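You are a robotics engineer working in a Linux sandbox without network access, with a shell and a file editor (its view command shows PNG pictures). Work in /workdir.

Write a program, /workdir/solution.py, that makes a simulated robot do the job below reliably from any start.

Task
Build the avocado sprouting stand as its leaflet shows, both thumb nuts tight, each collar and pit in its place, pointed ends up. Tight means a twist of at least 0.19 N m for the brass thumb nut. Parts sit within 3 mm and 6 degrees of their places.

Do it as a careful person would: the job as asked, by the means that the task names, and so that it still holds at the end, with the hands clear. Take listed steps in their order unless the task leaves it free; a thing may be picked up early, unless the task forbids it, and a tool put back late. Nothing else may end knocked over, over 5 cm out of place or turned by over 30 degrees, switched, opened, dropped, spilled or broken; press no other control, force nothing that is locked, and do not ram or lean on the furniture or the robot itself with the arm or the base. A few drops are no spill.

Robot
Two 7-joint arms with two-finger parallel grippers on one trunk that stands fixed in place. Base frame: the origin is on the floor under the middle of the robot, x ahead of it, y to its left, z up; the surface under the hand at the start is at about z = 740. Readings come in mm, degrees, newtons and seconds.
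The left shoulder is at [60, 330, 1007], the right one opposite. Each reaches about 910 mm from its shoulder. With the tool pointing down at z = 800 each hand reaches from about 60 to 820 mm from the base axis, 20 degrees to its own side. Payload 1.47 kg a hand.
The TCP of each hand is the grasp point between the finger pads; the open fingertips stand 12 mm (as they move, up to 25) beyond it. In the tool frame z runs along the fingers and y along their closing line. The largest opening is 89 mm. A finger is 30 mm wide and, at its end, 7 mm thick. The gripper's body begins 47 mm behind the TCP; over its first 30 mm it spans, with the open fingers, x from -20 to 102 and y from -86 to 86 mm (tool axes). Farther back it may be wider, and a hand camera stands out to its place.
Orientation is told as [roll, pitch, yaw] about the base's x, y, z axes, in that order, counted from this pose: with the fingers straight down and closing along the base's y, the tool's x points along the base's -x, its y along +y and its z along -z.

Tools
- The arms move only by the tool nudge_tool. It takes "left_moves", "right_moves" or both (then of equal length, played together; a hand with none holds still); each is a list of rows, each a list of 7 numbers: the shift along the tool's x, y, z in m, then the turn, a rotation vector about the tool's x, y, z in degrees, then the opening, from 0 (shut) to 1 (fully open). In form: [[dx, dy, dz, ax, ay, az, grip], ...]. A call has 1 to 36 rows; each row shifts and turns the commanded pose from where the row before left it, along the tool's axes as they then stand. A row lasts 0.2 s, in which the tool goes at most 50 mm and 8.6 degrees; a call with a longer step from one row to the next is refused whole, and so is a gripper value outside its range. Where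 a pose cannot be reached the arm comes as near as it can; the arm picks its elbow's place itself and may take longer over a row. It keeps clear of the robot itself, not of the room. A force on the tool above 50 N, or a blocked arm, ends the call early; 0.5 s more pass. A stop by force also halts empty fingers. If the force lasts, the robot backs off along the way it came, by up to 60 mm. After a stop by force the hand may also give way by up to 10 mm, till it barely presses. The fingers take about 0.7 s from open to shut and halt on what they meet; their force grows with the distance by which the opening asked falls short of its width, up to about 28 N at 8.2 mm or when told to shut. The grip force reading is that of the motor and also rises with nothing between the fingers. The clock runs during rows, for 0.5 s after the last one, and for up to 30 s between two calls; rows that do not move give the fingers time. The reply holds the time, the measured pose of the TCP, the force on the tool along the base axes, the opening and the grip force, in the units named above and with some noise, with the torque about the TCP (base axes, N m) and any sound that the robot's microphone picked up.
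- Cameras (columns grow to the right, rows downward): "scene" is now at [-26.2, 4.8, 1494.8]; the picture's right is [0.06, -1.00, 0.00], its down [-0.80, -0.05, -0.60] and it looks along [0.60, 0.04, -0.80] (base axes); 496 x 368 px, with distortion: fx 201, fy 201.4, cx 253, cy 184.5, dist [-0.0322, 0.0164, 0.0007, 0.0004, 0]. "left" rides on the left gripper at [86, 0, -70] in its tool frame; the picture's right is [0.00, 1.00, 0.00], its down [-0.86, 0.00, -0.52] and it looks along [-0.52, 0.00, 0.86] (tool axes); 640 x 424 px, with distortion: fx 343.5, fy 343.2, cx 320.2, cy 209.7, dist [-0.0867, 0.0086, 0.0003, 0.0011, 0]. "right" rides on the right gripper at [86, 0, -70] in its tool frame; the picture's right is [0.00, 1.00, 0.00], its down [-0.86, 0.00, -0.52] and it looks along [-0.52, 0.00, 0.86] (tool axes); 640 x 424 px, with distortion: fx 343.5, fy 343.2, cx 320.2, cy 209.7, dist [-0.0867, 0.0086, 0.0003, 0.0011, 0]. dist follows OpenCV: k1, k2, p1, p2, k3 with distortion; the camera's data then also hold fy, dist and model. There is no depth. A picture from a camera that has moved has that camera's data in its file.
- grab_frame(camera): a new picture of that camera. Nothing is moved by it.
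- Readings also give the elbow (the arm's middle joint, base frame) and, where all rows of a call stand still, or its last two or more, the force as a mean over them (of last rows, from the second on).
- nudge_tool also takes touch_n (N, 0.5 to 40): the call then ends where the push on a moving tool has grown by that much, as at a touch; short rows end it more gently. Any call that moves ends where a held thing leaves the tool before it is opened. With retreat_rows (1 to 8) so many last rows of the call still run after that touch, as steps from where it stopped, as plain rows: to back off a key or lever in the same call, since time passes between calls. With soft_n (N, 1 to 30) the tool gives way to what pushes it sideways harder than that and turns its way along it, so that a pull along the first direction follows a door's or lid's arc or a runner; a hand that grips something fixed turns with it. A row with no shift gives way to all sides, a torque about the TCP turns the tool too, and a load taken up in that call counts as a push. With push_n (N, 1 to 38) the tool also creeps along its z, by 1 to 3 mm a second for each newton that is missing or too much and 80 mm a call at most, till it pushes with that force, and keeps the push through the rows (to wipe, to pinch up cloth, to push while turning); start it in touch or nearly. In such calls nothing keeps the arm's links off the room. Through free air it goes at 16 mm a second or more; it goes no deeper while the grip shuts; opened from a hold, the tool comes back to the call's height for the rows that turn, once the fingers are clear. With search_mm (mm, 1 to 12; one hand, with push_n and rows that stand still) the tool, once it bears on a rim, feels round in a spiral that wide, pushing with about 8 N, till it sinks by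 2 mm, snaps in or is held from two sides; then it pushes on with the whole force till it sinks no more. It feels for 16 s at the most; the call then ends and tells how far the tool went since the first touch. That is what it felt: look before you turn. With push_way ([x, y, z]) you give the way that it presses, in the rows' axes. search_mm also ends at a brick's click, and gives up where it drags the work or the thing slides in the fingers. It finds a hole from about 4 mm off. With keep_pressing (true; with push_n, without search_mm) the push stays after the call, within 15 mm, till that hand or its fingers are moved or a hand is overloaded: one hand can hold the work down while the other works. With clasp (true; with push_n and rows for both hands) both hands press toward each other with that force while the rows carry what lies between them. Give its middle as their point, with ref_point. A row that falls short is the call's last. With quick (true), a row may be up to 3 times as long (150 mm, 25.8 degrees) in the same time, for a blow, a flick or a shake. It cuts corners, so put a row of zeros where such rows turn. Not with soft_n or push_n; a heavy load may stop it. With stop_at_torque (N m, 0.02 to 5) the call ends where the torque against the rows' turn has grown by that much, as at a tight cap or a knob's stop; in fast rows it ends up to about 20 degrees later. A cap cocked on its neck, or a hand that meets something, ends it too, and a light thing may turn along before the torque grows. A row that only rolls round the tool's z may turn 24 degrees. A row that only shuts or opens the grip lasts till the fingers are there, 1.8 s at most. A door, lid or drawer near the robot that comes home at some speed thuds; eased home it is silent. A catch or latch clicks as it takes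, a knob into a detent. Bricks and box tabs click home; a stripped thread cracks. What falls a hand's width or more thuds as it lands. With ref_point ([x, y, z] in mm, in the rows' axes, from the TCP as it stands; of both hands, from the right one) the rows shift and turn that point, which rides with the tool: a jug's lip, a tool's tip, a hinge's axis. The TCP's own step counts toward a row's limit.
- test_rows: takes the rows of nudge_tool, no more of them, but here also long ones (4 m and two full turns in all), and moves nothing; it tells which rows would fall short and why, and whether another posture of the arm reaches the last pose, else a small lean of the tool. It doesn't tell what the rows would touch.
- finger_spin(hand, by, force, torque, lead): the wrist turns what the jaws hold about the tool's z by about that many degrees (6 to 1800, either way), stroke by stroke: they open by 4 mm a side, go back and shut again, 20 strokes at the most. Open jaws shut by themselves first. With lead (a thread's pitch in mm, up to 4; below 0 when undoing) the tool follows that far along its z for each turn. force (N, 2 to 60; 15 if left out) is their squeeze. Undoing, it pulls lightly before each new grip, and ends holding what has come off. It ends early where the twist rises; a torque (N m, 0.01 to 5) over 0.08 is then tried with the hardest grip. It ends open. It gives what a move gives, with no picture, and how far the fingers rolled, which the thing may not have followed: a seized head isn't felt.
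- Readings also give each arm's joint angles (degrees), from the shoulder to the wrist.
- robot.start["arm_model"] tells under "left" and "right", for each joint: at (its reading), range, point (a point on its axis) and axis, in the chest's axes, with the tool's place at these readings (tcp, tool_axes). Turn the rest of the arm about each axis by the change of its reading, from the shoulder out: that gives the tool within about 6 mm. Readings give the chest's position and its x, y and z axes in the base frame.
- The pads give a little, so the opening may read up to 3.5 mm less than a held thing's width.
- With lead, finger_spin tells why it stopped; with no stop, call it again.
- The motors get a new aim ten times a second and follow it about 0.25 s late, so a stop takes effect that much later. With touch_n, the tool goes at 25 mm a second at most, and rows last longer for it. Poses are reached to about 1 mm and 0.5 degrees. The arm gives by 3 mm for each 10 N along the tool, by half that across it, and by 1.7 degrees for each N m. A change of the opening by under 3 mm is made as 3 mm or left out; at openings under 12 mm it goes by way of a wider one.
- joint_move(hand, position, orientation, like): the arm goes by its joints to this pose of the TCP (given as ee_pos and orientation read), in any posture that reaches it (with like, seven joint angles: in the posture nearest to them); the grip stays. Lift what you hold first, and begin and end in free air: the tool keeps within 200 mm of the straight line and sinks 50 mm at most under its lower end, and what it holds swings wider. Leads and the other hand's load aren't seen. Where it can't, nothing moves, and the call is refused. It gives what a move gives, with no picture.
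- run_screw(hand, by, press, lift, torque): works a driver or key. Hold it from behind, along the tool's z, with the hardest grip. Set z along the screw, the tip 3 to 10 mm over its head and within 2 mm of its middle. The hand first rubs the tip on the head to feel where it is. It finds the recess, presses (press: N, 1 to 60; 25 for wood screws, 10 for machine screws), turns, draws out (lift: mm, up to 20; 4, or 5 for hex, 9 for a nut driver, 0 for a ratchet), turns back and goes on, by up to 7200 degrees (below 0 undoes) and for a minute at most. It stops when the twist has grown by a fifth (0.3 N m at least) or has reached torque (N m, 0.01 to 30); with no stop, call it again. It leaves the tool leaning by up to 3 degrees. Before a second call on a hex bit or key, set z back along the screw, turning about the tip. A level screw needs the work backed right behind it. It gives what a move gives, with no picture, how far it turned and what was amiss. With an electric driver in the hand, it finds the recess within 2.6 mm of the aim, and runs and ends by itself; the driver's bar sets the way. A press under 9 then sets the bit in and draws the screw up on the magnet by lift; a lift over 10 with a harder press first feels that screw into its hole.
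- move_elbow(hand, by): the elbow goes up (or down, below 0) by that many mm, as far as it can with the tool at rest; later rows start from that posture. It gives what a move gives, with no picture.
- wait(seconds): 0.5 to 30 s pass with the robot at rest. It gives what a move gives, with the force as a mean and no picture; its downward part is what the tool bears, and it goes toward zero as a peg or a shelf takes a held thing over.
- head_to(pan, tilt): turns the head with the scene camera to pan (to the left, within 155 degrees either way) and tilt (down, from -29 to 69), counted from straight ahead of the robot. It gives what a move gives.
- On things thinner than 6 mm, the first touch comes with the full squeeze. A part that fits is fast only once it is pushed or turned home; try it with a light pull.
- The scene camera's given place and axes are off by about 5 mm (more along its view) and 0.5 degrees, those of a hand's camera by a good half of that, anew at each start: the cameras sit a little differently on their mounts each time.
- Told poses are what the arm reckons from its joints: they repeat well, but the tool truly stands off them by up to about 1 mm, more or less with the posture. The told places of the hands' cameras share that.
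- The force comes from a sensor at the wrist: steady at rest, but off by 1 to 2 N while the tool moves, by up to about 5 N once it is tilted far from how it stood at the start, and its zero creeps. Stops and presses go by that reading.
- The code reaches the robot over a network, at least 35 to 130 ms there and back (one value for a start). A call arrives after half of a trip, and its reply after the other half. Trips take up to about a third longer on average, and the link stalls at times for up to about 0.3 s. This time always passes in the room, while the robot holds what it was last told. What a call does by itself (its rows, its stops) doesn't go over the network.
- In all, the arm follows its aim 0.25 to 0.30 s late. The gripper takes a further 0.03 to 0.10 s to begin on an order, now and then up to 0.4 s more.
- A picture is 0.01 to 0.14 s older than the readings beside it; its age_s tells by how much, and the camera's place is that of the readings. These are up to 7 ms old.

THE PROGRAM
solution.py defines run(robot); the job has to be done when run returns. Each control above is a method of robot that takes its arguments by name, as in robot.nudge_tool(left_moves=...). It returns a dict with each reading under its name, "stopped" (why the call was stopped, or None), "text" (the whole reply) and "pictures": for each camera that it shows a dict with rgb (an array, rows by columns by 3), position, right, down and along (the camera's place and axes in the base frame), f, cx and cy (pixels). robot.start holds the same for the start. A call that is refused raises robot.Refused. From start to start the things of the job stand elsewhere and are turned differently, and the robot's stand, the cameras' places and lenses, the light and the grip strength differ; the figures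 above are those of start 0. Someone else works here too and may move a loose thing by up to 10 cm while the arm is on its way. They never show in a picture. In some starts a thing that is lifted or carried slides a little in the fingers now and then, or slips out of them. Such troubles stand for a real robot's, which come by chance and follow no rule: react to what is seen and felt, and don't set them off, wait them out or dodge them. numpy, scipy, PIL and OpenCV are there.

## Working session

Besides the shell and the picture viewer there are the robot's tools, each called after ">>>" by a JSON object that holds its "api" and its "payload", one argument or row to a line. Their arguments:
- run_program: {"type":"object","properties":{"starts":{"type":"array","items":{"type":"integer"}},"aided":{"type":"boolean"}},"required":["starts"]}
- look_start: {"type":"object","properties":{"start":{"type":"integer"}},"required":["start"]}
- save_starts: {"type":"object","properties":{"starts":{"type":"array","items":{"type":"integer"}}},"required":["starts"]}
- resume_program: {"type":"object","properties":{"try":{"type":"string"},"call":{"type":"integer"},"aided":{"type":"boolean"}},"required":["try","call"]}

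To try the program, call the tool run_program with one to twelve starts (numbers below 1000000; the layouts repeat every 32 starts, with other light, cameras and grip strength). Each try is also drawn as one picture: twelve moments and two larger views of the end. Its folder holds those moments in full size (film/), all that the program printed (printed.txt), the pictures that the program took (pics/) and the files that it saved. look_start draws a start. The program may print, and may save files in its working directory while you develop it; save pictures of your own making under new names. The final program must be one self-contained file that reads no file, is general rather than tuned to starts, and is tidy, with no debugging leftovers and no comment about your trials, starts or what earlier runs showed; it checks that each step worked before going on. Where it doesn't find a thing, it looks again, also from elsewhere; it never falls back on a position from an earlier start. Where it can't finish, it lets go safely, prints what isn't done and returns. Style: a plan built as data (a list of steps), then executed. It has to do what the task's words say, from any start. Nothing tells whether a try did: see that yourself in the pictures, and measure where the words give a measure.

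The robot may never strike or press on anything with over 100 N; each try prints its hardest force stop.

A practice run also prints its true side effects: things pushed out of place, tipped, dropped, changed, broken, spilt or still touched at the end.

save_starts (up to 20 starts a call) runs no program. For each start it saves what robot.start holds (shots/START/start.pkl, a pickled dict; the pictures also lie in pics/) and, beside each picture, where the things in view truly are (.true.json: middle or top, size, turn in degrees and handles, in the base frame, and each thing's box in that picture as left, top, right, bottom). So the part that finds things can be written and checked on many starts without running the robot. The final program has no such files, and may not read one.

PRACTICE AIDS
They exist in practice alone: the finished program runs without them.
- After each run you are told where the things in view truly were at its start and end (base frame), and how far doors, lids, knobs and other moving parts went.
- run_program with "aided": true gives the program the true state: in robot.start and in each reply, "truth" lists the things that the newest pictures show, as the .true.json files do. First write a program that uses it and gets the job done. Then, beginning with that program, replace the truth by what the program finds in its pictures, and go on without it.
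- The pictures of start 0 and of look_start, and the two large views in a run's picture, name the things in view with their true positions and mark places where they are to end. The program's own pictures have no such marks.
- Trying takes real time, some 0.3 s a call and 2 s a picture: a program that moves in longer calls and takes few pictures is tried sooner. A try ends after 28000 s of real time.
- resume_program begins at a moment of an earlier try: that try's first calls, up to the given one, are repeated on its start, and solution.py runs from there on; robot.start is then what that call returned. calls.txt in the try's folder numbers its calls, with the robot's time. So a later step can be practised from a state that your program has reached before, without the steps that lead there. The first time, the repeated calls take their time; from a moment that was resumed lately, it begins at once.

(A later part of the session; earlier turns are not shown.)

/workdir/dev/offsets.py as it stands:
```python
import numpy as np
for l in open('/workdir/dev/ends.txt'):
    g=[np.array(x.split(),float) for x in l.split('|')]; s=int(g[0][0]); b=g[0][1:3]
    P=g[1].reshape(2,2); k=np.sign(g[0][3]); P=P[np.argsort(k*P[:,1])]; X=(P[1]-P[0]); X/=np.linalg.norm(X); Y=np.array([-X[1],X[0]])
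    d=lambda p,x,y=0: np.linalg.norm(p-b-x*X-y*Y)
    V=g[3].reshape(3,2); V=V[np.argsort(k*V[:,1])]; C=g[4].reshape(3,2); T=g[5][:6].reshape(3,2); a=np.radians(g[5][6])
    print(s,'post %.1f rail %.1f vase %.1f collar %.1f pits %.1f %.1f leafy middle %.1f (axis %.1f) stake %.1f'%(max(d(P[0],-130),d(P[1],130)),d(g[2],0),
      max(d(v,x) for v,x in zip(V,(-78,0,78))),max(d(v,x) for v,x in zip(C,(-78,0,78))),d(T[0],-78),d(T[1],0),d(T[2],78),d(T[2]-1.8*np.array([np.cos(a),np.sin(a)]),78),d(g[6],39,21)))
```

```bash
cd /workdir; cat src/05_sizes.py
```

```text
# ---------------------------------------------------------------- sizes (mm)
# Each part's frame stands at the middle of its foot, with z along its height.

TABLE = 740.0
BASE_HEIGHT = 22.0
POST_X = 130.0
VASE_X = 78.0
STAKE_SPOT = (39.0, 21.0)
TENON = 15.0
POST_SHOULDER = 73.0
POST_HEIGHT = 92.0
RAIL_THICKNESS = 9.0
RAIL_Z = BASE_HEIGHT - TENON + POST_SHOULDER
RAIL_TOP = RAIL_Z + RAIL_THICKNESS
VASE_Z = 16.0
VASE_HEIGHT = 100.0
BORE = 23.75
SPIGOT = 8.0
COLLAR_HEIGHT = 18.0
COLLAR_Z = VASE_Z + VASE_HEIGHT - SPIGOT
PIT_Z = COLLAR_Z + 4.5
PIT_BELLY = 17.0
PIT_PROFILE = ((-0.4, 3), (0.7, 6.6), (2.9, 10.5), (6, 13.8), (10, 16.3), (14, 17.4), (17, 17.6), (21, 17.2), (26, 15.7),
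               (31, 13.1), (36, 9.4), (40, 5.3), (42.7, 1.5))
STAKE_Z = 6.0
STAKE_LENGTH = 200.0
THREAD = 6.0
PIT_DROP = 0.8
RIM_ROOM = 1.2
TURNING_ROOM = 10.0
RAKE_ROOM = 14.0
STANDOFF = 55.0
SHOVE = 40.0
HOLDER_FLOOR = 5.0
RACK_SEATS = {"bare": (-10.0, 0.0, 48.0), "sprouted": (50.0, 0.0, 48.0), "stake": (86.0, 0.0, 12.0)}

FULL_OPENING = 88.8
ARM_SPAN = 648.9
WRIST_BACK = 246.8
WRIST_ASIDE = 76.0
CAMERA_SEAT = np.array([86.0, 0.0, -70.0])
```

```bash
cd /workdir
cmp solution.py solution_057.py && echo ok
```

```text
ok
```

>>> {"api": "run_program", "payload": {
  "starts": [624,625,626,627,628,629,630,631,632,633,634,635]
}}

```text
start 624: the program ran to its end; ended at 1511 s after 654 calls; force stops 0; side effects: none; picture: runs/058_start624/film.png
truly, at the start (base frame, mm): sprouting stand base middle [646.0, -110.0, 751.0], turned -90.0 degrees; stand post middle [412.0, 40.0, 791.0], turned -77.0 degrees; stand post middle [425.0, -15.0, 791.0], turned -77.0 degrees; vase rail middle [558.0, -135.0, 759.0], turned 89.0 degrees; glass vase middle [737.0, -26.0, 790.0], turned 47.0 degrees; white pit collar middle [522.0, -411.0, 749.0], turned 15.0 degrees; bare avocado pit middle [717.0, -385.0, 809.0], turned -86.0 degrees; glass vase middle [625.0, 86.0, 790.0], turned 86.0 degrees; teal pit collar middle [615.0, -367.0, 749.0], turned 16.0 degrees; sprouted avocado pit middle [721.0, -445.0, 807.0], turned -86.0 degrees; glass vase middle [706.0, 110.0, 790.0], turned -169.0 degrees; yellow pit collar middle [345.0, -210.0, 749.0], turned -169.0 degrees; leafy avocado pit middle [817.0, -417.0, 755.0], turned -154.0 degrees; brass thumb nut middle [338.0, 173.0, 748.0], turned 102.0 degrees; brass thumb nut middle [638.0,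 175.0, 748.0], turned -150.0 degrees; post holder middle [418.0, 12.0, 750.0], turned -77.0 degrees
truly, at the end (base frame, mm): sprouting stand base middle [665.0, -109.0, 751.0], turned -91.0 degrees; stand post middle [664.0, -240.0, 793.0], turned -93.0 degrees; stand post middle [666.0, 21.0, 793.0], turned -93.0 degrees; vase rail middle [665.0, -109.0, 824.0], turned -90.0 degrees; glass vase middle [665.0, -188.0, 806.0], turned 91.0 degrees; white pit collar middle [667.0, -31.0, 857.0], turned 76.0 degrees; bare avocado pit middle [667.0, -31.0, 874.0], turned 136.0 degrees; glass vase middle [666.0, -31.0, 806.0], turned 71.0 degrees; teal pit collar middle [665.0, -110.0, 857.0], turned 49.0 degrees; sprouted avocado pit middle [666.0, -110.0, 871.0], turned -12.0 degrees; glass vase middle [666.0, -109.0, 806.0], turned 161.0 degrees; yellow pit collar middle [666.0, -187.0, 857.0], turned -155.0 degrees; leafy avocado pit middle [666.0, -185.0, 893.0], turned 65.0 degrees; bamboo stake middle [686.0, -148.0, 846.0], turned -134.0 degrees; brass thumb nut middle [664.0, -240.0, 837.0], turned 43.0 degrees; brass thumb nut middle [666.0, 21.0, 837.0], turned 91.0 degrees
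Trouble with the thumb nut at the NEW end: the part slipped out of the fingers.
Trouble with the thumb nut at the IN LEAF end: the fingers did not close on the part.
Trouble with the vase at SPROUTED: the part has shifted.
Trouble with the vase at SPROUTED: the part has shifted.
Trouble with the bare pit: the part does not sit right.
The stand is built.

start 625: the program ran to its end; ended at 2957 s after 1371 calls; force stops 0; side effects: none; picture: runs/058_start625/film.png
truly, at the start (base frame, mm): sprouting stand base middle [625.0, -55.0, 751.0], turned -90.0 degrees; stand post middle [513.0, 199.0, 791.0], turned -108.0 degrees; stand post middle [496.0, 146.0, 791.0], turned -108.0 degrees; vase rail middle [409.0, -132.0, 748.0], turned 60.0 degrees; glass vase middle [421.0, 176.0, 790.0], turned 148.0 degrees; white pit collar middle [621.0, -414.0, 749.0], turned -91.0 degrees; bare avocado pit middle [739.0, -352.0, 809.0], turned -93.0 degrees; glass vase middle [729.0, 304.0, 790.0], turned -22.0 degrees; teal pit collar middle [628.0, -288.0, 749.0], turned 62.0 degrees; sprouted avocado pit middle [735.0, -412.0, 807.0], turned -93.0 degrees; glass vase middle [716.0, 60.0, 790.0], turned -10.0 degrees; yellow pit collar middle [466.0, -361.0, 749.0], turned -126.0 degrees; leafy avocado pit middle [720.0, -79.0, 755.0], turned -174.0 degrees; bamboo stake middle [733.0, -447.0, 852.0], turned -93.0 degrees; brass thumb nut middle [603.0, 285.0, 748.0], turned 65.0 degrees; brass thumb nut middle [683.0, 137.0, 748.0], turned 174.0 degrees
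truly, at the end (base frame, mm): sprouting stand base middle [624.0, -56.0, 751.0], turned -91.0 degrees; stand post middle [625.0, 75.0, 793.0], turned 177.0 degrees; stand post middle [623.0, -186.0, 793.0], turned -93.0 degrees; vase rail middle [625.0, -55.0, 824.0], turned -91.0 degrees; glass vase middle [625.0, 23.0, 806.0], turned 118.0 degrees; white pit collar middle [626.0, 23.0, 857.0], turned -2.0 degrees; bare avocado pit middle [626.0, 23.0, 874.0], turned -94.0 degrees; glass vase middle [624.0, -55.0, 806.0], turned -64.0 degrees; teal pit collar middle [625.0, -56.0, 857.0], turned 77.0 degrees; sprouted avocado pit middle [625.0, -56.0, 871.0], turned -20.0 degrees; glass vase middle [623.0, -133.0, 806.0], turned -39.0 degrees; yellow pit collar middle [623.0, -133.0, 857.0], turned -103.0 degrees; leafy avocado pit middle [629.0, -132.0, 893.0], turned 24.0 degrees; bamboo stake middle [797.0, -541.0, 743.0], turned -126.0 degrees; brass thumb nut middle [625.0, 75.0, 837.0], turned 35.0 degrees; brass thumb nut middle [623.0, -186.0, 837.0], turned 24.0 degrees
Trouble with the thumb nut at the NEW end: the part is not where it was seen.
Trouble with the leafy pit: the part does not sit right.
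Trouble with the leafy pit: the part does not sit right.
Trouble with the stake: the part does not go into its place.
Trouble with the stake: the part is nowhere in sight.
Trouble with the stake: the part is nowhere in sight.
Trouble with the stake: the part is nowhere in sight.
Trouble with the stake: the part is nowhere in sight.
Trouble with the stake: the part is nowhere in sight.
Trouble with the stake: the part is nowhere in sight.
Trouble with the stake: the part is nowhere in sight.
Trouble with the stake: the part is nowhere in sight.
Stopped because the part is nowhere in sight. Not done: the stake, putting back what was slid aside, pressing on the thumb nut at the NEW end, pressing on the thumb nut at the IN LEAF end, the last check.

start 626: the program ran to its end; ended at 1453 s after 634 calls; force stops 0; side effects: none; picture: runs/058_start626/film.png
truly, at the start (base frame, mm): sprouting stand base middle [653.0, -33.0, 751.0], turned 86.0 degrees; stand post middle [574.0, 257.0, 791.0], turned -86.0 degrees; stand post middle [578.0, 202.0, 791.0], turned -86.0 degrees; vase rail middle [513.0, -292.0, 762.0], turned 97.0 degrees; glass vase middle [679.0, 214.0, 790.0], turned -45.0 degrees; white pit collar middle [527.0, -387.0, 749.0], turned 175.0 degrees; bare avocado pit middle [728.0, -337.0, 809.0], turned -88.0 degrees; glass vase middle [751.0, -26.0, 790.0], turned 111.0 degrees; teal pit collar middle [496.0, -293.0, 749.0], turned 127.0 degrees; sprouted avocado pit middle [731.0, -397.0, 807.0], turned -88.0 degrees; glass vase middle [384.0, 48.0, 790.0], turned -72.0 degrees; yellow pit collar middle [814.0, -396.0, 749.0], turned 39.0 degrees; leafy avocado pit middle [640.0, -326.0, 755.0], turned -174.0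 degrees; bamboo stake middle [732.0, -432.0, 852.0], turned -88.0 degrees; brass thumb nut middle [451.0, 100.0, 748.0], turned -31.0 degrees; brass thumb nut middle [453.0, -18.0, 748.0], turned 119.0 degrees
truly, at the end (base frame, mm): sprouting stand base middle [651.0, -32.0, 751.0], turned 87.0 degrees; stand post middle [659.0, 98.0, 793.0], turned -96.0 degrees; stand post middle [644.0, -162.0, 793.0], turned 174.0 degrees; vase rail middle [651.0, -32.0, 824.0], turned 87.0 degrees; glass vase middle [652.0, -32.0, 806.0], turned -66.0 degrees; white pit collar middle [647.0, -110.0, 857.0], turned -143.0 degrees; bare avocado pit middle [647.0, -110.0, 874.0], turned -121.0 degrees; glass vase middle [656.0, 45.0, 806.0], turned 137.0 degrees; teal pit collar middle [652.0, -33.0, 857.0], turned 168.0 degrees; sprouted avocado pit middle [652.0, -33.0, 871.0], turned 32.0 degrees; glass vase middle [647.0, -111.0, 806.0], turned -60.0 degrees; yellow pit collar middle [656.0, 45.0, 857.0], turned 125.0 degrees; leafy avocado pit middle [656.0, 47.0, 893.0], turned 60.0 degrees; bamboo stake middle [633.0, 8.0, 846.0], turned -18.0 degrees; brass thumb nut middle [659.0, 98.0, 837.0], turned -66.0 degrees; brass thumb nut middle [644.0, -162.0, 837.0], turned 117.0 degrees
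Trouble with the rail: the part slipped out of the fingers.
Trouble with the thumb nut at the NEW end: the fingers did not close on the part.
Trouble with the white collar: no hand can get at the part.
Trouble with the sprouted pit: the part does not sit right.
Trouble with the sprouted pit: the part does not sit right.
The stand is built.

start 627: the program ran to its end; ended at 1120 s after 438 calls; force stops 0; side effects: none; picture: runs/058_start627/film.png
truly, at the start (base frame, mm): sprouting stand base middle [637.0, -4.0, 751.0], turned -89.0 degrees; stand post middle [568.0, 285.0, 791.0], turned -83.0 degrees; stand post middle [575.0, 229.0, 791.0], turned -83.0 degrees; vase rail middle [452.0, -181.0, 744.0], turned -76.0 degrees; glass vase middle [438.0, 227.0, 790.0], turned -79.0 degrees; white pit collar middle [740.0, -69.0, 749.0], turned -152.0 degrees; bare avocado pit middle [732.0, -299.0, 809.0], turned -89.0 degrees; glass vase middle [380.0, 18.0, 790.0], turned 123.0 degrees; teal pit collar middle [827.0, -387.0, 749.0], turned 151.0 degrees; sprouted avocado pit middle [733.0, -359.0, 807.0], turned -89.0 degrees; glass vase middle [655.0, 196.0, 790.0], turned -148.0 degrees; yellow pit collar middle [637.0, -257.0, 749.0], turned -122.0 degrees; leafy avocado pit middle [838.0, -272.0, 755.0], turned -36.0 degrees; bamboo stake middle [734.0, -395.0, 852.0], turned -89.0 degrees; brass thumb nut middle [642.0, 397.0, 748.0], turned 104.0 degrees; brass thumb nut middle [548.0, 438.0, 748.0], turned 97.0 degrees
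truly, at the end (base frame, mm): sprouting stand base middle [636.0, -4.0, 751.0], turned -90.0 degrees; stand post middle [637.0, -134.0, 793.0], turned -92.0 degrees; stand post middle [636.0, 126.0, 793.0], turned -92.0 degrees; vase rail middle [636.0, -4.0, 824.0], turned -89.0 degrees; glass vase middle [636.0, 74.0, 806.0], turned -124.0 degrees; white pit collar middle [636.0, 74.0, 857.0], turned -155.0 degrees; bare avocado pit middle [636.0, 74.0, 874.0], turned -88.0 degrees; glass vase middle [636.0, -3.0, 806.0], turned 124.0 degrees; teal pit collar middle [637.0, -3.0, 857.0], turned -88.0 degrees; sprouted avocado pit middle [637.0, -3.0, 871.0], turned 19.0 degrees; glass vase middle [637.0, -81.0, 806.0], turned 168.0 degrees; yellow pit collar middle [637.0, -81.0, 857.0], turned -92.0 degrees; leafy avocado pit middle [637.0, -79.0, 893.0], turned 84.0 degrees; bamboo stake middle [658.0, -43.0, 846.0], turned -28.0 degrees; brass thumb nut middle [637.0, -134.0, 837.0], turned 21.0 degrees; brass thumb nut middle [636.0, 126.0, 837.0], turned 52.0 degrees
truly, parts that move: brown carton left bottom flap turns from 90 (shut) to 0 (open) degrees: 0 at the start, 0 to 0 on the way, 0 at the end
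The stand is built.

start 628: the program ran to its end; ended at 1152 s after 471 calls; force stops 0; side effects: none; picture: runs/058_start628/film.png
truly, at the start (base frame, mm): sprouting stand base middle [643.0, -40.0, 751.0], turned -85.0 degrees; stand post middle [544.0, 199.0, 791.0], turned -85.0 degrees; stand post middle [548.0, 143.0, 791.0], turned -85.0 degrees; vase rail middle [457.0, -244.0, 758.0], turned -80.0 degrees; glass vase middle [618.0, 210.0, 790.0], turned -89.0 degrees; white pit collar middle [569.0, -374.0, 749.0], turned -64.0 degrees; bare avocado pit middle [708.0, -334.0, 809.0], turned -66.0 degrees; glass vase middle [526.0, 281.0, 790.0], turned 20.0 degrees; teal pit collar middle [445.0, -324.0, 749.0], turned 99.0 degrees; sprouted avocado pit middle [733.0, -389.0, 807.0], turned -66.0 degrees; glass vase middle [746.0, -97.0, 790.0], turned -77.0 degrees; yellow pit collar middle [598.0, -261.0, 749.0], turned 90.0 degrees; leafy avocado pit middle [666.0, -426.0, 753.0], turned -2.0 degrees; bamboo stake middle [747.0, -422.0, 852.0], turned -66.0 degrees; brass thumb nut middle [414.0, 153.0, 748.0], turned 14.0 degrees; brass thumb nut middle [733.0, -25.0, 748.0], turned -55.0 degrees
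truly, at the end (base frame, mm): sprouting stand base middle [643.0, -40.0, 751.0], turned -85.0 degrees; stand post middle [654.0, -170.0, 793.0], turned -88.0 degrees; stand post middle [632.0, 90.0, 793.0], turned 3.0 degrees; vase rail middle [643.0, -39.0, 824.0], turned -85.0 degrees; glass vase middle [644.0, -40.0, 806.0], turned -115.0 degrees; white pit collar middle [637.0, 38.0, 857.0], turned -14.0 degrees; bare avocado pit middle [637.0, 38.0, 874.0], turned 14.0 degrees; glass vase middle [638.0, 38.0, 806.0], turned -36.0 degrees; teal pit collar middle [644.0, -40.0, 857.0], turned 148.0 degrees; sprouted avocado pit middle [644.0, -40.0, 871.0], turned -135.0 degrees; glass vase middle [650.0, -117.0, 806.0], turned -27.0 degrees; yellow pit collar middle [650.0, -117.0, 857.0], turned 139.0 degrees; leafy avocado pit middle [651.0, -115.0, 893.0], turned 78.0 degrees; bamboo stake middle [667.0, -77.0, 846.0], turned -111.0 degrees; brass thumb nut middle [632.0, 90.0, 837.0], turned 5.0 degrees; brass thumb nut middle [654.0, -170.0, 837.0], turned -20.0 degrees
Trouble with the sprouted pit: the part does not sit right.
Trouble with the stake: the part is not where it was seen.
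The stand is built.

start 629: the program ran to its end; ended at 1194 s after 487 calls; force stops 0; side effects: none; picture: runs/058_start629/film.png
truly, at the start (base frame, mm): sprouting stand base middle [634.0, 31.0, 751.0], turned -90.0 degrees; stand post middle [535.0, 291.0, 791.0], turned -90.0 degrees; stand post middle [534.0, 235.0, 791.0], turned -90.0 degrees; vase rail middle [461.0, -235.0, 754.0], turned 77.0 degrees; glass vase middle [684.0, 233.0, 790.0], turned 176.0 degrees; white pit collar middle [635.0, -383.0, 749.0], turned 76.0 degrees; bare avocado pit middle [725.0, -283.0, 809.0], turned -90.0 degrees; glass vase middle [421.0, 245.0, 790.0], turned -145.0 degrees; teal pit collar middle [615.0, -196.0, 749.0], turned -108.0 degrees; sprouted avocado pit middle [725.0, -343.0, 807.0], turned -90.0 degrees; glass vase middle [730.0, -1.0, 790.0], turned 26.0 degrees; yellow pit collar middle [732.0, -132.0, 749.0], turned -149.0 degrees; leafy avocado pit middle [665.0, -311.0, 758.0], turned -18.0 degrees; bamboo stake middle [725.0, -378.0, 852.0], turned -90.0 degrees; brass thumb nut middle [719.0, 311.0, 748.0], turned -107.0 degrees; brass thumb nut middle [664.0, 310.0, 748.0], turned 20.0 degrees
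truly, at the end (base frame, mm): sprouting stand base middle [634.0, 31.0, 751.0], turned -90.0 degrees; stand post middle [634.0, -99.0, 793.0], turned -92.0 degrees; stand post middle [633.0, 161.0, 793.0], turned -2.0 degrees; vase rail middle [634.0, 31.0, 824.0], turned -89.0 degrees; glass vase middle [634.0, 32.0, 806.0], turned 161.0 degrees; white pit collar middle [634.0, 109.0, 857.0], turned 137.0 degrees; bare avocado pit middle [634.0, 109.0, 874.0], turned -90.0 degrees; glass vase middle [634.0, 110.0, 806.0], turned 171.0 degrees; teal pit collar middle [634.0, 32.0, 857.0], turned -93.0 degrees; sprouted avocado pit middle [634.0, 32.0, 871.0], turned 1.0 degrees; glass vase middle [634.0, -48.0, 806.0], turned 43.0 degrees; yellow pit collar middle [635.0, -47.0, 857.0], turned -43.0 degrees; leafy avocado pit middle [635.0, -45.0, 893.0], turned 75.0 degrees; bamboo stake middle [655.0, -7.0, 846.0], turned -29.0 degrees; brass thumb nut middle [633.0, 161.0, 837.0], turned -164.0 degrees; brass thumb nut middle [634.0, -99.0, 837.0], turned -37.0 degrees
truly, parts that move: brown carton left bottom flap turns from 90 (shut) to 0 (open) degrees: 0 at the start, 0 to 0 on the way, 0 at the end; brown carton left wall turns from 90 (shut) to 0 (open) degrees: 2 at the start, 2 to 2 on the way, 2 at the end
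Trouble with the rail: the part is not where it was seen.
The stand is built.

start 630: the program ran to its end; ended at 1265 s after 497 calls; force stops 0; side effects: none; picture: runs/058_start630/film.png
truly, at the start (base frame, mm): sprouting stand base middle [642.0, 65.0, 751.0], turned -95.0 degrees; stand post middle [651.0, 358.0, 791.0], turned -100.0 degrees; stand post middle [641.0, 303.0, 791.0], turned -100.0 degrees; vase rail middle [540.0, -208.0, 760.0], turned 4.0 degrees; glass vase middle [378.0, 197.0, 790.0], turned 135.0 degrees; white pit collar middle [591.0, -220.0, 749.0], turned -90.0 degrees; bare avocado pit middle [741.0, -185.0, 809.0], turned -90.0 degrees; glass vase middle [729.0, 362.0, 790.0], turned 123.0 degrees; teal pit collar middle [569.0, -131.0, 749.0], turned -96.0 degrees; sprouted avocado pit middle [741.0, -245.0, 807.0], turned -90.0 degrees; glass vase middle [740.0, 119.0, 790.0], turned -83.0 degrees; yellow pit collar middle [565.0, -298.0, 749.0], turned -167.0 degrees; leafy avocado pit middle [835.0, -231.0, 755.0], turned -25.0 degrees; bamboo stake middle [741.0, -281.0, 852.0], turned -90.0 degrees; brass thumb nut middle [537.0, 427.0, 748.0], turned -174.0 degrees; brass thumb nut middle [549.0, 328.0, 748.0], turned 58.0 degrees
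truly, at the end (base frame, mm): sprouting stand base middle [642.0, 65.0, 751.0], turned -95.0 degrees; stand post middle [631.0, -64.0, 793.0], turned -98.0 degrees; stand post middle [653.0, 195.0, 793.0], turned 173.0 degrees; vase rail middle [642.0, 65.0, 824.0], turned -95.0 degrees; glass vase middle [649.0, 143.0, 806.0], turned 100.0 degrees; white pit collar middle [649.0, 143.0, 857.0], turned -85.0 degrees; bare avocado pit middle [649.0, 143.0, 874.0], turned -95.0 degrees; glass vase middle [642.0, 65.0, 806.0], turned 73.0 degrees; teal pit collar middle [642.0, 64.0, 857.0], turned -66.0 degrees; sprouted avocado pit middle [642.0, 64.0, 871.0], turned 10.0 degrees; glass vase middle [636.0, -13.0, 806.0], turned -133.0 degrees; yellow pit collar middle [635.0, -13.0, 857.0], turned -127.0 degrees; leafy avocado pit middle [636.0, -12.0, 893.0], turned 37.0 degrees; bamboo stake middle [659.0, 24.0, 846.0], turned -34.0 degrees; brass thumb nut middle [631.0, -64.0, 837.0], turned 138.0 degrees; brass thumb nut middle [653.0, 195.0, 837.0], turned 23.0 degrees
Trouble with the white collar: the part slipped out of the fingers.
Trouble with the white collar: the fingers did not close on the part.
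The stand is built.

start 631: the program ran to its end; ended at 1109 s after 435 calls; force stops 0; side effects: none; picture: runs/058_start631/film.png
truly, at the start (base frame, mm): sprouting stand base middle [636.0, 91.0, 751.0], turned -91.0 degrees; stand post middle [416.0, 262.0, 791.0], turned -94.0 degrees; stand post middle [412.0, 206.0, 791.0], turned -94.0 degrees; vase rail middle [511.0, -198.0, 757.0], turned 155.0 degrees; glass vase middle [737.0, 134.0, 790.0], turned -134.0 degrees; white pit collar middle [586.0, -191.0, 749.0], turned -80.0 degrees; bare avocado pit middle [728.0, -198.0, 809.0], turned -97.0 degrees; glass vase middle [563.0, 482.0, 790.0], turned 79.0 degrees; teal pit collar middle [734.0, 48.0, 749.0], turned 107.0 degrees; sprouted avocado pit middle [720.0, -257.0, 807.0], turned -97.0 degrees; glass vase middle [748.0, 337.0, 790.0], turned 42.0 degrees; yellow pit collar middle [521.0, -117.0, 749.0], turned -80.0 degrees; leafy avocado pit middle [561.0, -92.0, 757.0], turned 79.0 degrees; bamboo stake middle [716.0, -293.0, 852.0], turned -97.0 degrees; brass thumb nut middle [408.0, 367.0, 748.0], turned -93.0 degrees; brass thumb nut middle [565.0, 274.0, 748.0], turned 26.0 degrees
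truly, at the end (base frame, mm): sprouting stand base middle [636.0, 91.0, 751.0], turned -92.0 degrees; stand post middle [632.0, -39.0, 793.0], turned -94.0 degrees; stand post middle [640.0, 220.0, 793.0], turned -4.0 degrees; vase rail middle [636.0, 90.0, 824.0], turned -92.0 degrees; glass vase middle [634.0, 12.0, 806.0], turned 179.0 degrees; white pit collar middle [639.0, 168.0, 857.0], turned -67.0 degrees; bare avocado pit middle [639.0, 168.0, 874.0], turned -84.0 degrees; glass vase middle [639.0, 169.0, 806.0], turned 2.0 degrees; teal pit collar middle [636.0, 90.0, 857.0], turned 77.0 degrees; sprouted avocado pit middle [636.0, 90.0, 871.0], turned -10.0 degrees; glass vase middle [636.0, 90.0, 806.0], turned 10.0 degrees; yellow pit collar middle [634.0, 12.0, 857.0], turned -81.0 degrees; leafy avocado pit middle [634.0, 10.0, 893.0], turned -99.0 degrees; bamboo stake middle [656.0, 51.0, 846.0], turned -160.0 degrees; brass thumb nut middle [640.0, 220.0, 837.0], turned -125.0 degrees; brass thumb nut middle [632.0, -39.0, 837.0], turned 70.0 degrees
truly, parts that move: brown carton left bottom flap turns from 90 (shut) to 0 (open) degrees: 0 at the start, 0 to 0 on the way, 0 at the end
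The stand is built.

start 632: the program ran to its end; ended at 980 s after 391 calls; force stops 0; side effects: none; picture: runs/058_start632/film.png
truly, at the start (base frame, mm): sprouting stand base middle [646.0, 40.0, 751.0], turned -90.0 degrees; stand post middle [568.0, 358.0, 791.0], turned -103.0 degrees; stand post middle [555.0, 303.0, 791.0], turned -103.0 degrees; vase rail middle [542.0, -7.0, 762.0], turned 84.0 degrees; glass vase middle [807.0, 319.0, 790.0], turned 62.0 degrees; white pit collar middle [512.0, -300.0, 749.0], turned -35.0 degrees; bare avocado pit middle [718.0, -234.0, 809.0], turned -91.0 degrees; glass vase middle [704.0, 360.0, 790.0], turned 17.0 degrees; teal pit collar middle [742.0, -29.0, 749.0], turned -15.0 degrees; sprouted avocado pit middle [717.0, -294.0, 807.0], turned -91.0 degrees; glass vase middle [735.0, 145.0, 790.0], turned 136.0 degrees; yellow pit collar middle [612.0, -207.0, 749.0], turned -92.0 degrees; leafy avocado pit middle [428.0, -45.0, 755.0], turned -168.0 degrees; bamboo stake middle [717.0, -330.0, 852.0], turned -91.0 degrees; brass thumb nut middle [663.0, 279.0, 748.0], turned -94.0 degrees; brass thumb nut middle [383.0, 183.0, 748.0], turned 106.0 degrees
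truly, at the end (base frame, mm): sprouting stand base middle [646.0, 40.0, 751.0], turned -90.0 degrees; stand post middle [645.0, 170.0, 793.0], turned 178.0 degrees; stand post middle [646.0, -90.0, 793.0], turned -92.0 degrees; vase rail middle [646.0, 40.0, 824.0], turned -90.0 degrees; glass vase middle [646.0, -39.0, 806.0], turned 3.0 degrees; white pit collar middle [646.0, 118.0, 857.0], turned -4.0 degrees; bare avocado pit middle [646.0, 118.0, 874.0], turned -120.0 degrees; glass vase middle [646.0, 118.0, 806.0], turned -43.0 degrees; teal pit collar middle [646.0, 41.0, 857.0], turned -1.0 degrees; sprouted avocado pit middle [646.0, 41.0, 871.0], turned 15.0 degrees; glass vase middle [646.0, 41.0, 806.0], turned 106.0 degrees; yellow pit collar middle [646.0, -39.0, 857.0], turned -60.0 degrees; leafy avocado pit middle [645.0, -36.0, 893.0], turned 135.0 degrees; bamboo stake middle [667.0, 1.0, 846.0], turned -141.0 degrees; brass thumb nut middle [646.0, -90.0, 837.0], turned 142.0 degrees; brass thumb nut middle [645.0, 170.0, 837.0], turned 111.0 degrees
truly, parts that move: brown carton left bottom flap turns from 90 (shut) to 0 (open) degrees: 0 at the start, 0 to 0 on the way, 0 at the end
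The stand is built.

start 633: the program ran to its end; ended at 1178 s after 446 calls; force stops 0; side effects: none; picture: runs/058_start633/film.png
truly, at the start (base frame, mm): sprouting stand base middle [646.0, -10.0, 751.0], turned -90.0 degrees; stand post middle [521.0, 259.0, 791.0], turned -76.0 degrees; stand post middle [534.0, 205.0, 791.0], turned -76.0 degrees; vase rail middle [442.0, -132.0, 762.0], turned -140.0 degrees; glass vase middle [624.0, 228.0, 790.0], turned 6.0 degrees; white pit collar middle [644.0, -298.0, 749.0], turned 98.0 degrees; bare avocado pit middle [741.0, -285.0, 809.0], turned -90.0 degrees; glass vase middle [536.0, 342.0, 790.0], turned -109.0 degrees; teal pit collar middle [407.0, -117.0, 749.0], turned 68.0 degrees; sprouted avocado pit middle [741.0, -345.0, 807.0], turned -90.0 degrees; glass vase middle [402.0, 202.0, 790.0], turned -141.0 degrees; yellow pit collar middle [439.0, -235.0, 749.0], turned -66.0 degrees; leafy avocado pit middle [656.0, -213.0, 755.0], turned 135.0 degrees; bamboo stake middle [741.0, -381.0, 852.0], turned -90.0 degrees; brass thumb nut middle [434.0, 299.0, 748.0], turned 33.0 degrees; brass thumb nut middle [405.0, 25.0, 748.0], turned -164.0 degrees
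truly, at the end (base frame, mm): sprouting stand base middle [647.0, -13.0, 751.0], turned -90.0 degrees; stand post middle [646.0, 117.0, 793.0], turned -2.0 degrees; stand post middle [648.0, -144.0, 793.0], turned -92.0 degrees; vase rail middle [647.0, -13.0, 824.0], turned -89.0 degrees; glass vase middle [648.0, -91.0, 806.0], turned -24.0 degrees; white pit collar middle [648.0, 65.0, 857.0], turned 174.0 degrees; bare avocado pit middle [647.0, 65.0, 874.0], turned -105.0 degrees; glass vase middle [647.0, -13.0, 806.0], turned -152.0 degrees; teal pit collar middle [647.0, -13.0, 857.0], turned 82.0 degrees; sprouted avocado pit middle [647.0, -13.0, 871.0], turned 0.0 degrees; glass vase middle [648.0, 65.0, 806.0], turned 174.0 degrees; yellow pit collar middle [648.0, -91.0, 857.0], turned -35.0 degrees; leafy avocado pit middle [649.0, -88.0, 893.0], turned 72.0 degrees; bamboo stake middle [669.0, -52.0, 846.0], turned -149.0 degrees; brass thumb nut middle [648.0, -144.0, 837.0], turned -10.0 degrees; brass thumb nut middle [647.0, 117.0, 837.0], turned -144.0 degrees
Trouble with the leafy pit: the part has shifted.
The stand is built.

start 634: the program ran to its end; ended at 1233 s after 543 calls; force stops 0; side effects: none; picture: runs/058_start634/film.png
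truly, at the start (base frame, mm): sprouting stand base middle [658.0, -44.0, 751.0], turned -99.0 degrees; stand post middle [518.0, 217.0, 791.0], turned -90.0 degrees; stand post middle [518.0, 161.0, 791.0], turned -90.0 degrees; vase rail middle [530.0, -63.0, 762.0], turned -91.0 degrees; glass vase middle [686.0, 266.0, 790.0], turned -110.0 degrees; white pit collar middle [841.0, -333.0, 749.0], turned 71.0 degrees; bare avocado pit middle [746.0, -320.0, 809.0], turned -87.0 degrees; glass vase middle [445.0, 133.0, 790.0], turned 179.0 degrees; teal pit collar middle [660.0, -286.0, 749.0], turned -66.0 degrees; sprouted avocado pit middle [749.0, -380.0, 807.0], turned -87.0 degrees; glass vase middle [397.0, -13.0, 790.0], turned -166.0 degrees; yellow pit collar middle [488.0, -282.0, 749.0], turned -103.0 degrees; leafy avocado pit middle [395.0, -235.0, 758.0], turned 29.0 degrees; bamboo stake middle [751.0, -416.0, 852.0], turned -87.0 degrees; brass thumb nut middle [366.0, 278.0, 748.0], turned -117.0 degrees; brass thumb nut middle [681.0, 149.0, 748.0], turned 139.0 degrees
truly, at the end (base frame, mm): sprouting stand base middle [657.0, -45.0, 751.0], turned -99.0 degrees; stand post middle [678.0, 84.0, 793.0], turned -12.0 degrees; stand post middle [637.0, -173.0, 793.0], turned -102.0 degrees; vase rail middle [658.0, -45.0, 824.0], turned -99.0 degrees; glass vase middle [645.0, -122.0, 806.0], turned -162.0 degrees; white pit collar middle [670.0, 32.0, 857.0], turned 137.0 degrees; bare avocado pit middle [670.0, 32.0, 874.0], turned -96.0 degrees; glass vase middle [670.0, 32.0, 806.0], turned 141.0 degrees; teal pit collar middle [658.0, -45.0, 857.0], turned -45.0 degrees; sprouted avocado pit middle [658.0, -45.0, 871.0], turned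 -97.0 degrees; glass vase middle [658.0, -44.0, 806.0], turned -176.0 degrees; yellow pit collar middle [645.0, -122.0, 857.0], turned -66.0 degrees; leafy avocado pit middle [644.0, -122.0, 893.0], turned -141.0 degrees; bamboo stake middle [672.0, -86.0, 846.0], turned -33.0 degrees; brass thumb nut middle [678.0, 84.0, 837.0], turned -139.0 degrees; brass thumb nut middle [637.0, -173.0, 837.0], turned 90.0 degrees
Trouble with the sprouted pit: the part does not sit right.
Trouble with the sprouted pit: the part does not sit right.
Trouble with the leafy pit: the part does not sit right.
The stand is built.

start 635: the program ran to its end; ended at 1282 s after 523 calls; force stops 0; side effects: none; picture: runs/058_start635/film.png
truly, at the start (base frame, mm): sprouting stand base middle [646.0, 90.0, 751.0], turned -90.0 degrees; stand post middle [625.0, 399.0, 791.0], turned -93.0 degrees; stand post middle [623.0, 343.0, 791.0], turned -93.0 degrees; vase rail middle [401.0, 29.0, 749.0], turned -117.0 degrees; glass vase middle [753.0, 346.0, 790.0], turned 104.0 degrees; white pit collar middle [742.0, -15.0, 749.0], turned 17.0 degrees; bare avocado pit middle [741.0, -185.0, 809.0], turned -90.0 degrees; glass vase middle [743.0, 72.0, 790.0], turned -25.0 degrees; teal pit collar middle [549.0, -162.0, 749.0], turned -167.0 degrees; sprouted avocado pit middle [741.0, -245.0, 807.0], turned -90.0 degrees; glass vase middle [729.0, 185.0, 790.0], turned 6.0 degrees; yellow pit collar middle [458.0, -215.0, 749.0], turned 165.0 degrees; leafy avocado pit middle [621.0, -228.0, 757.0], turned -161.0 degrees; bamboo stake middle [741.0, -280.0, 852.0], turned -90.0 degrees; brass thumb nut middle [531.0, 292.0, 748.0], turned -92.0 degrees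; brass thumb nut middle [609.0, 271.0, 748.0], turned 108.0 degrees
truly, at the end (base frame, mm): sprouting stand base middle [644.0, 91.0, 751.0], turned -89.0 degrees; stand post middle [643.0, 221.0, 793.0], turned 178.0 degrees; stand post middle [646.0, -39.0, 793.0], turned -91.0 degrees; vase rail middle [645.0, 92.0, 824.0], turned -89.0 degrees; glass vase middle [645.0, 91.0, 806.0], turned 59.0 degrees; white pit collar middle [644.0, 168.0, 857.0], turned 4.0 degrees; bare avocado pit middle [644.0, 168.0, 874.0], turned -88.0 degrees; glass vase middle [645.0, 14.0, 806.0], turned -68.0 degrees; teal pit collar middle [644.0, 91.0, 857.0], turned 178.0 degrees; sprouted avocado pit middle [645.0, 91.0, 871.0], turned -135.0 degrees; glass vase middle [643.0, 169.0, 806.0], turned -38.0 degrees; yellow pit collar middle [645.0, 13.0, 857.0], turned 179.0 degrees; leafy avocado pit middle [646.0, 16.0, 893.0], turned 87.0 degrees; bamboo stake middle [666.0, 53.0, 846.0], turned -90.0 degrees; brass thumb nut middle [643.0, 221.0, 837.0], turned -121.0 degrees; brass thumb nut middle [646.0, -39.0, 837.0], turned -40.0 degrees
truly, parts that move: brown carton left bottom flap turns from 90 (shut) to 0 (open) degrees: 0 at the start, 0 to 0 on the way, 0 at the end; brown carton left wall turns from 90 (shut) to 0 (open) degrees: 2 at the start, 2 to 2 on the way, 2 at the end
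Trouble with the sprouted pit: the part does not sit right.
Trouble with the leafy pit: the part does not sit right.
Trouble with the stake: the part slipped out of the fingers.
The stand is built.
```

```bash
cd /workdir && cat >> dev/ends.txt <<'E'
624 665 -109 -91 | 664 -240 666 21 | 665 -109 | 665 -188 666 -31 666 -109 | 667 -31 665 -110 666 -187 | 667 -31 666 -110 666 -185 65 | 686 -148
626 651 -32 87 | 659 98 644 -162 | 651 -32 | 652 -32 656 45 647 -111 | 647 -110 652 -33 656 45 | 647 -110 652 -33 656 47 60 | 633 8
627 636 -4 -90 | 637 -134 636 126 | 636 -4 | 636 74 636 -3 637 -81 | 636 74 637 -3 637 -81 | 636 74 637 -3 637 -79 84 | 658 -43
628 643 -40 -85 | 654 -170 632 90 | 643 -39 | 644 -40 638 38 650 -117 | 637 38 644 -40 650 -117 | 637 38 644 -40 651 -115 78 | 667 -77
629 634 31 -90 | 634 -99 633 161 | 634 31 | 634 32 634 110 634 -48 | 634 109 634 32 635 -47 | 634 109 634 32 635 -45 75 | 655 -7
630 642 65 -95 | 631 -64 653 195 | 642 65 | 649 143 642 65 636 -13 | 649 143 642 64 635 -13 | 649 143 642 64 636 -12 37 | 659 24
631 636 91 -92 | 632 -39 640 220 | 636 90 | 634 12 639 169 636 90 | 639 168 636 90 634 12 | 639 168 636 90 634 10 -99 | 656 51
632 646 40 -90 | 645 170 646 -90 | 646 40 | 646 -39 646 118 646 41 | 646 118 646 41 646 -39 | 646 118 646 41 645 -36 135 | 667 1
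633 647 -13 -90 | 646 117 648 -144 | 647 -13 | 648 -91 647 -13 648 65 | 648 65 647 -13 648 -91 | 647 65 647 -13 649 -88 72 | 669 -52
634 657 -45 -99 | 678 84 637 -173 | 658 -45 | 645 -122 670 32 658 -44 | 670 32 658 -45 645 -122 | 670 32 658 -45 644 -122 -141 | 672 -86
635 644 91 -89 | 643 221 646 -39 | 645 92 | 645 91 645 14 643 169 | 644 168 644 91 645 13 | 644 168 645 91 646 16 87 | 666 53
E
python dev/offsets.py
ls runs/058_start625 ; ls runs/058_start625/pics | wc -l; head -3 runs/058_start625/calls.txt; ls dev
```

```text
618 post 0.0 rail 0.0 vase 1.1 collar 1.1 pits 1.7 1.0 leafy middle 1.2 (axis 0.7) stake 0.9
650 post 0.5 rail 1.0 vase 0.3 collar 1.0 pits 1.2 1.0 leafy middle 2.3 (axis 0.6) stake 0.2
682 post 0.0 rail 0.0 vase 1.4 collar 1.4 pits 1.0 1.4 leafy middle 3.6 (axis 2.5) stake 0.0
714 post 0.5 rail 1.0 vase 1.4 collar 2.0 pits 0.3 1.0 leafy middle 5.0 (axis 3.3) stake 1.1
624 post 1.0 rail 0.0 vase 1.2 collar 1.6 pits 1.4 1.4 leafy middle 2.6 (axis 0.9) stake 0.3
626 post 0.6 rail 0.0 vase 1.2 collar 1.4 pits 0.5 1.4 leafy middle 1.2 (axis 0.6) stake 0.7
627 post 0.5 rail 0.0 vase 1.2 collar 1.4 pits 0.3 1.4 leafy middle 3.1 (axis 1.3) stake 0.9
628 post 0.5 rail 1.0 vase 1.6 collar 1.0 pits 0.6 1.0 leafy middle 3.1 (axis 1.4) stake 0.2
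629 post 0.5 rail 0.0 vase 1.0 collar 1.0 pits 0.3 1.0 leafy middle 2.1 (axis 0.4) stake 0.9
630 post 0.5 rail 0.0 vase 0.7 collar 1.0 pits 0.5 1.0 leafy middle 0.9 (axis 0.9) stake 0.7
631 post 0.9 rail 1.0 vase 1.1 collar 1.1 pits 1.1 1.0 leafy middle 3.1 (axis 1.4) stake 0.4
632 post 0.5 rail 0.0 vase 1.0 collar 1.0 pits 0.3 1.0 leafy middle 2.4 (axis 0.7) stake 0.2
633 post 1.0 rail 0.0 vase 1.6 collar 1.6 pits 0.6 0.0 leafy middle 3.3 (axis 1.5) stake 0.7
634 post 0.8 rail 1.0 vase 1.4 collar 1.0 pits 0.7 1.0 leafy middle 0.7 (axis 1.3) stake 0.9
635 post 0.5 rail 1.4 vase 1.0 collar 1.3 pits 1.3 1.0 leafy middle 3.2 (axis 1.6) stake 0.9
calls.txt
film
film.png
pics
printed.txt
solution.py
950
1 1.0 s nudge_tool
2 4.7 s joint_move
3 5.7 s nudge_tool
basic.py
build.sh
cal.pkl
cam.py
collect.py
crop.py
ed.py
ends.py
ends.txt
ends_046.txt
ends_055.txt
env.py
graze1.txt
graze2.txt
held.py
holds.py
layouts.pkl
leafy_fit.py
lean1.py
leans.py
lg.sh
mix1.txt
mk_scenes.py
mont.py
moves.py
offsets.py
pairs.py
probe.py
r313.py
resume.py
show.py
side.py
sum.py
t_base.py
t_cal.py
t_cal2.py
t_cal3.py
t_cal4.py
t_cast.py
t_cmp.py
t_colour.py
t_corner.py
t_dist.py
t_egg.py
t_examine.py
t_find.py
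t_fing.py
t_fing2.py
t_fit.py
t_flip.py
t_fuzz.py
t_geo.py
t_graze.py
t_h2.py
t_held.py
t_hold.py
t_hole.py
t_hook.py
t_lay.py
t_leaf.py
t_lying.py
t_map.py
t_meas.py
t_miss.py
t_mix.py
t_mixmap.py
t_now.py
t_nut.py
t_pin.py
t_pine.py
t_plan.py
t_rack.py
t_rail.py
t_rake.py
t_side.py
t_sight.py
t_sit.py
t_stake.py
t_stem.py
t_step.py
t_stock.py
t_survey.py
t_table.py
t_tilt.py
t_tip.py
t_tip2.py
t_tmp.py
t_tone.py
t_v.py
t_views.py
t_why.py
tail.py
tilts.sh
truth.py
vases.py
x_drop.py
x_end.py
x_insert.py
x_leafy.py
x_pits.py
x_rake.py
x_views.py
```

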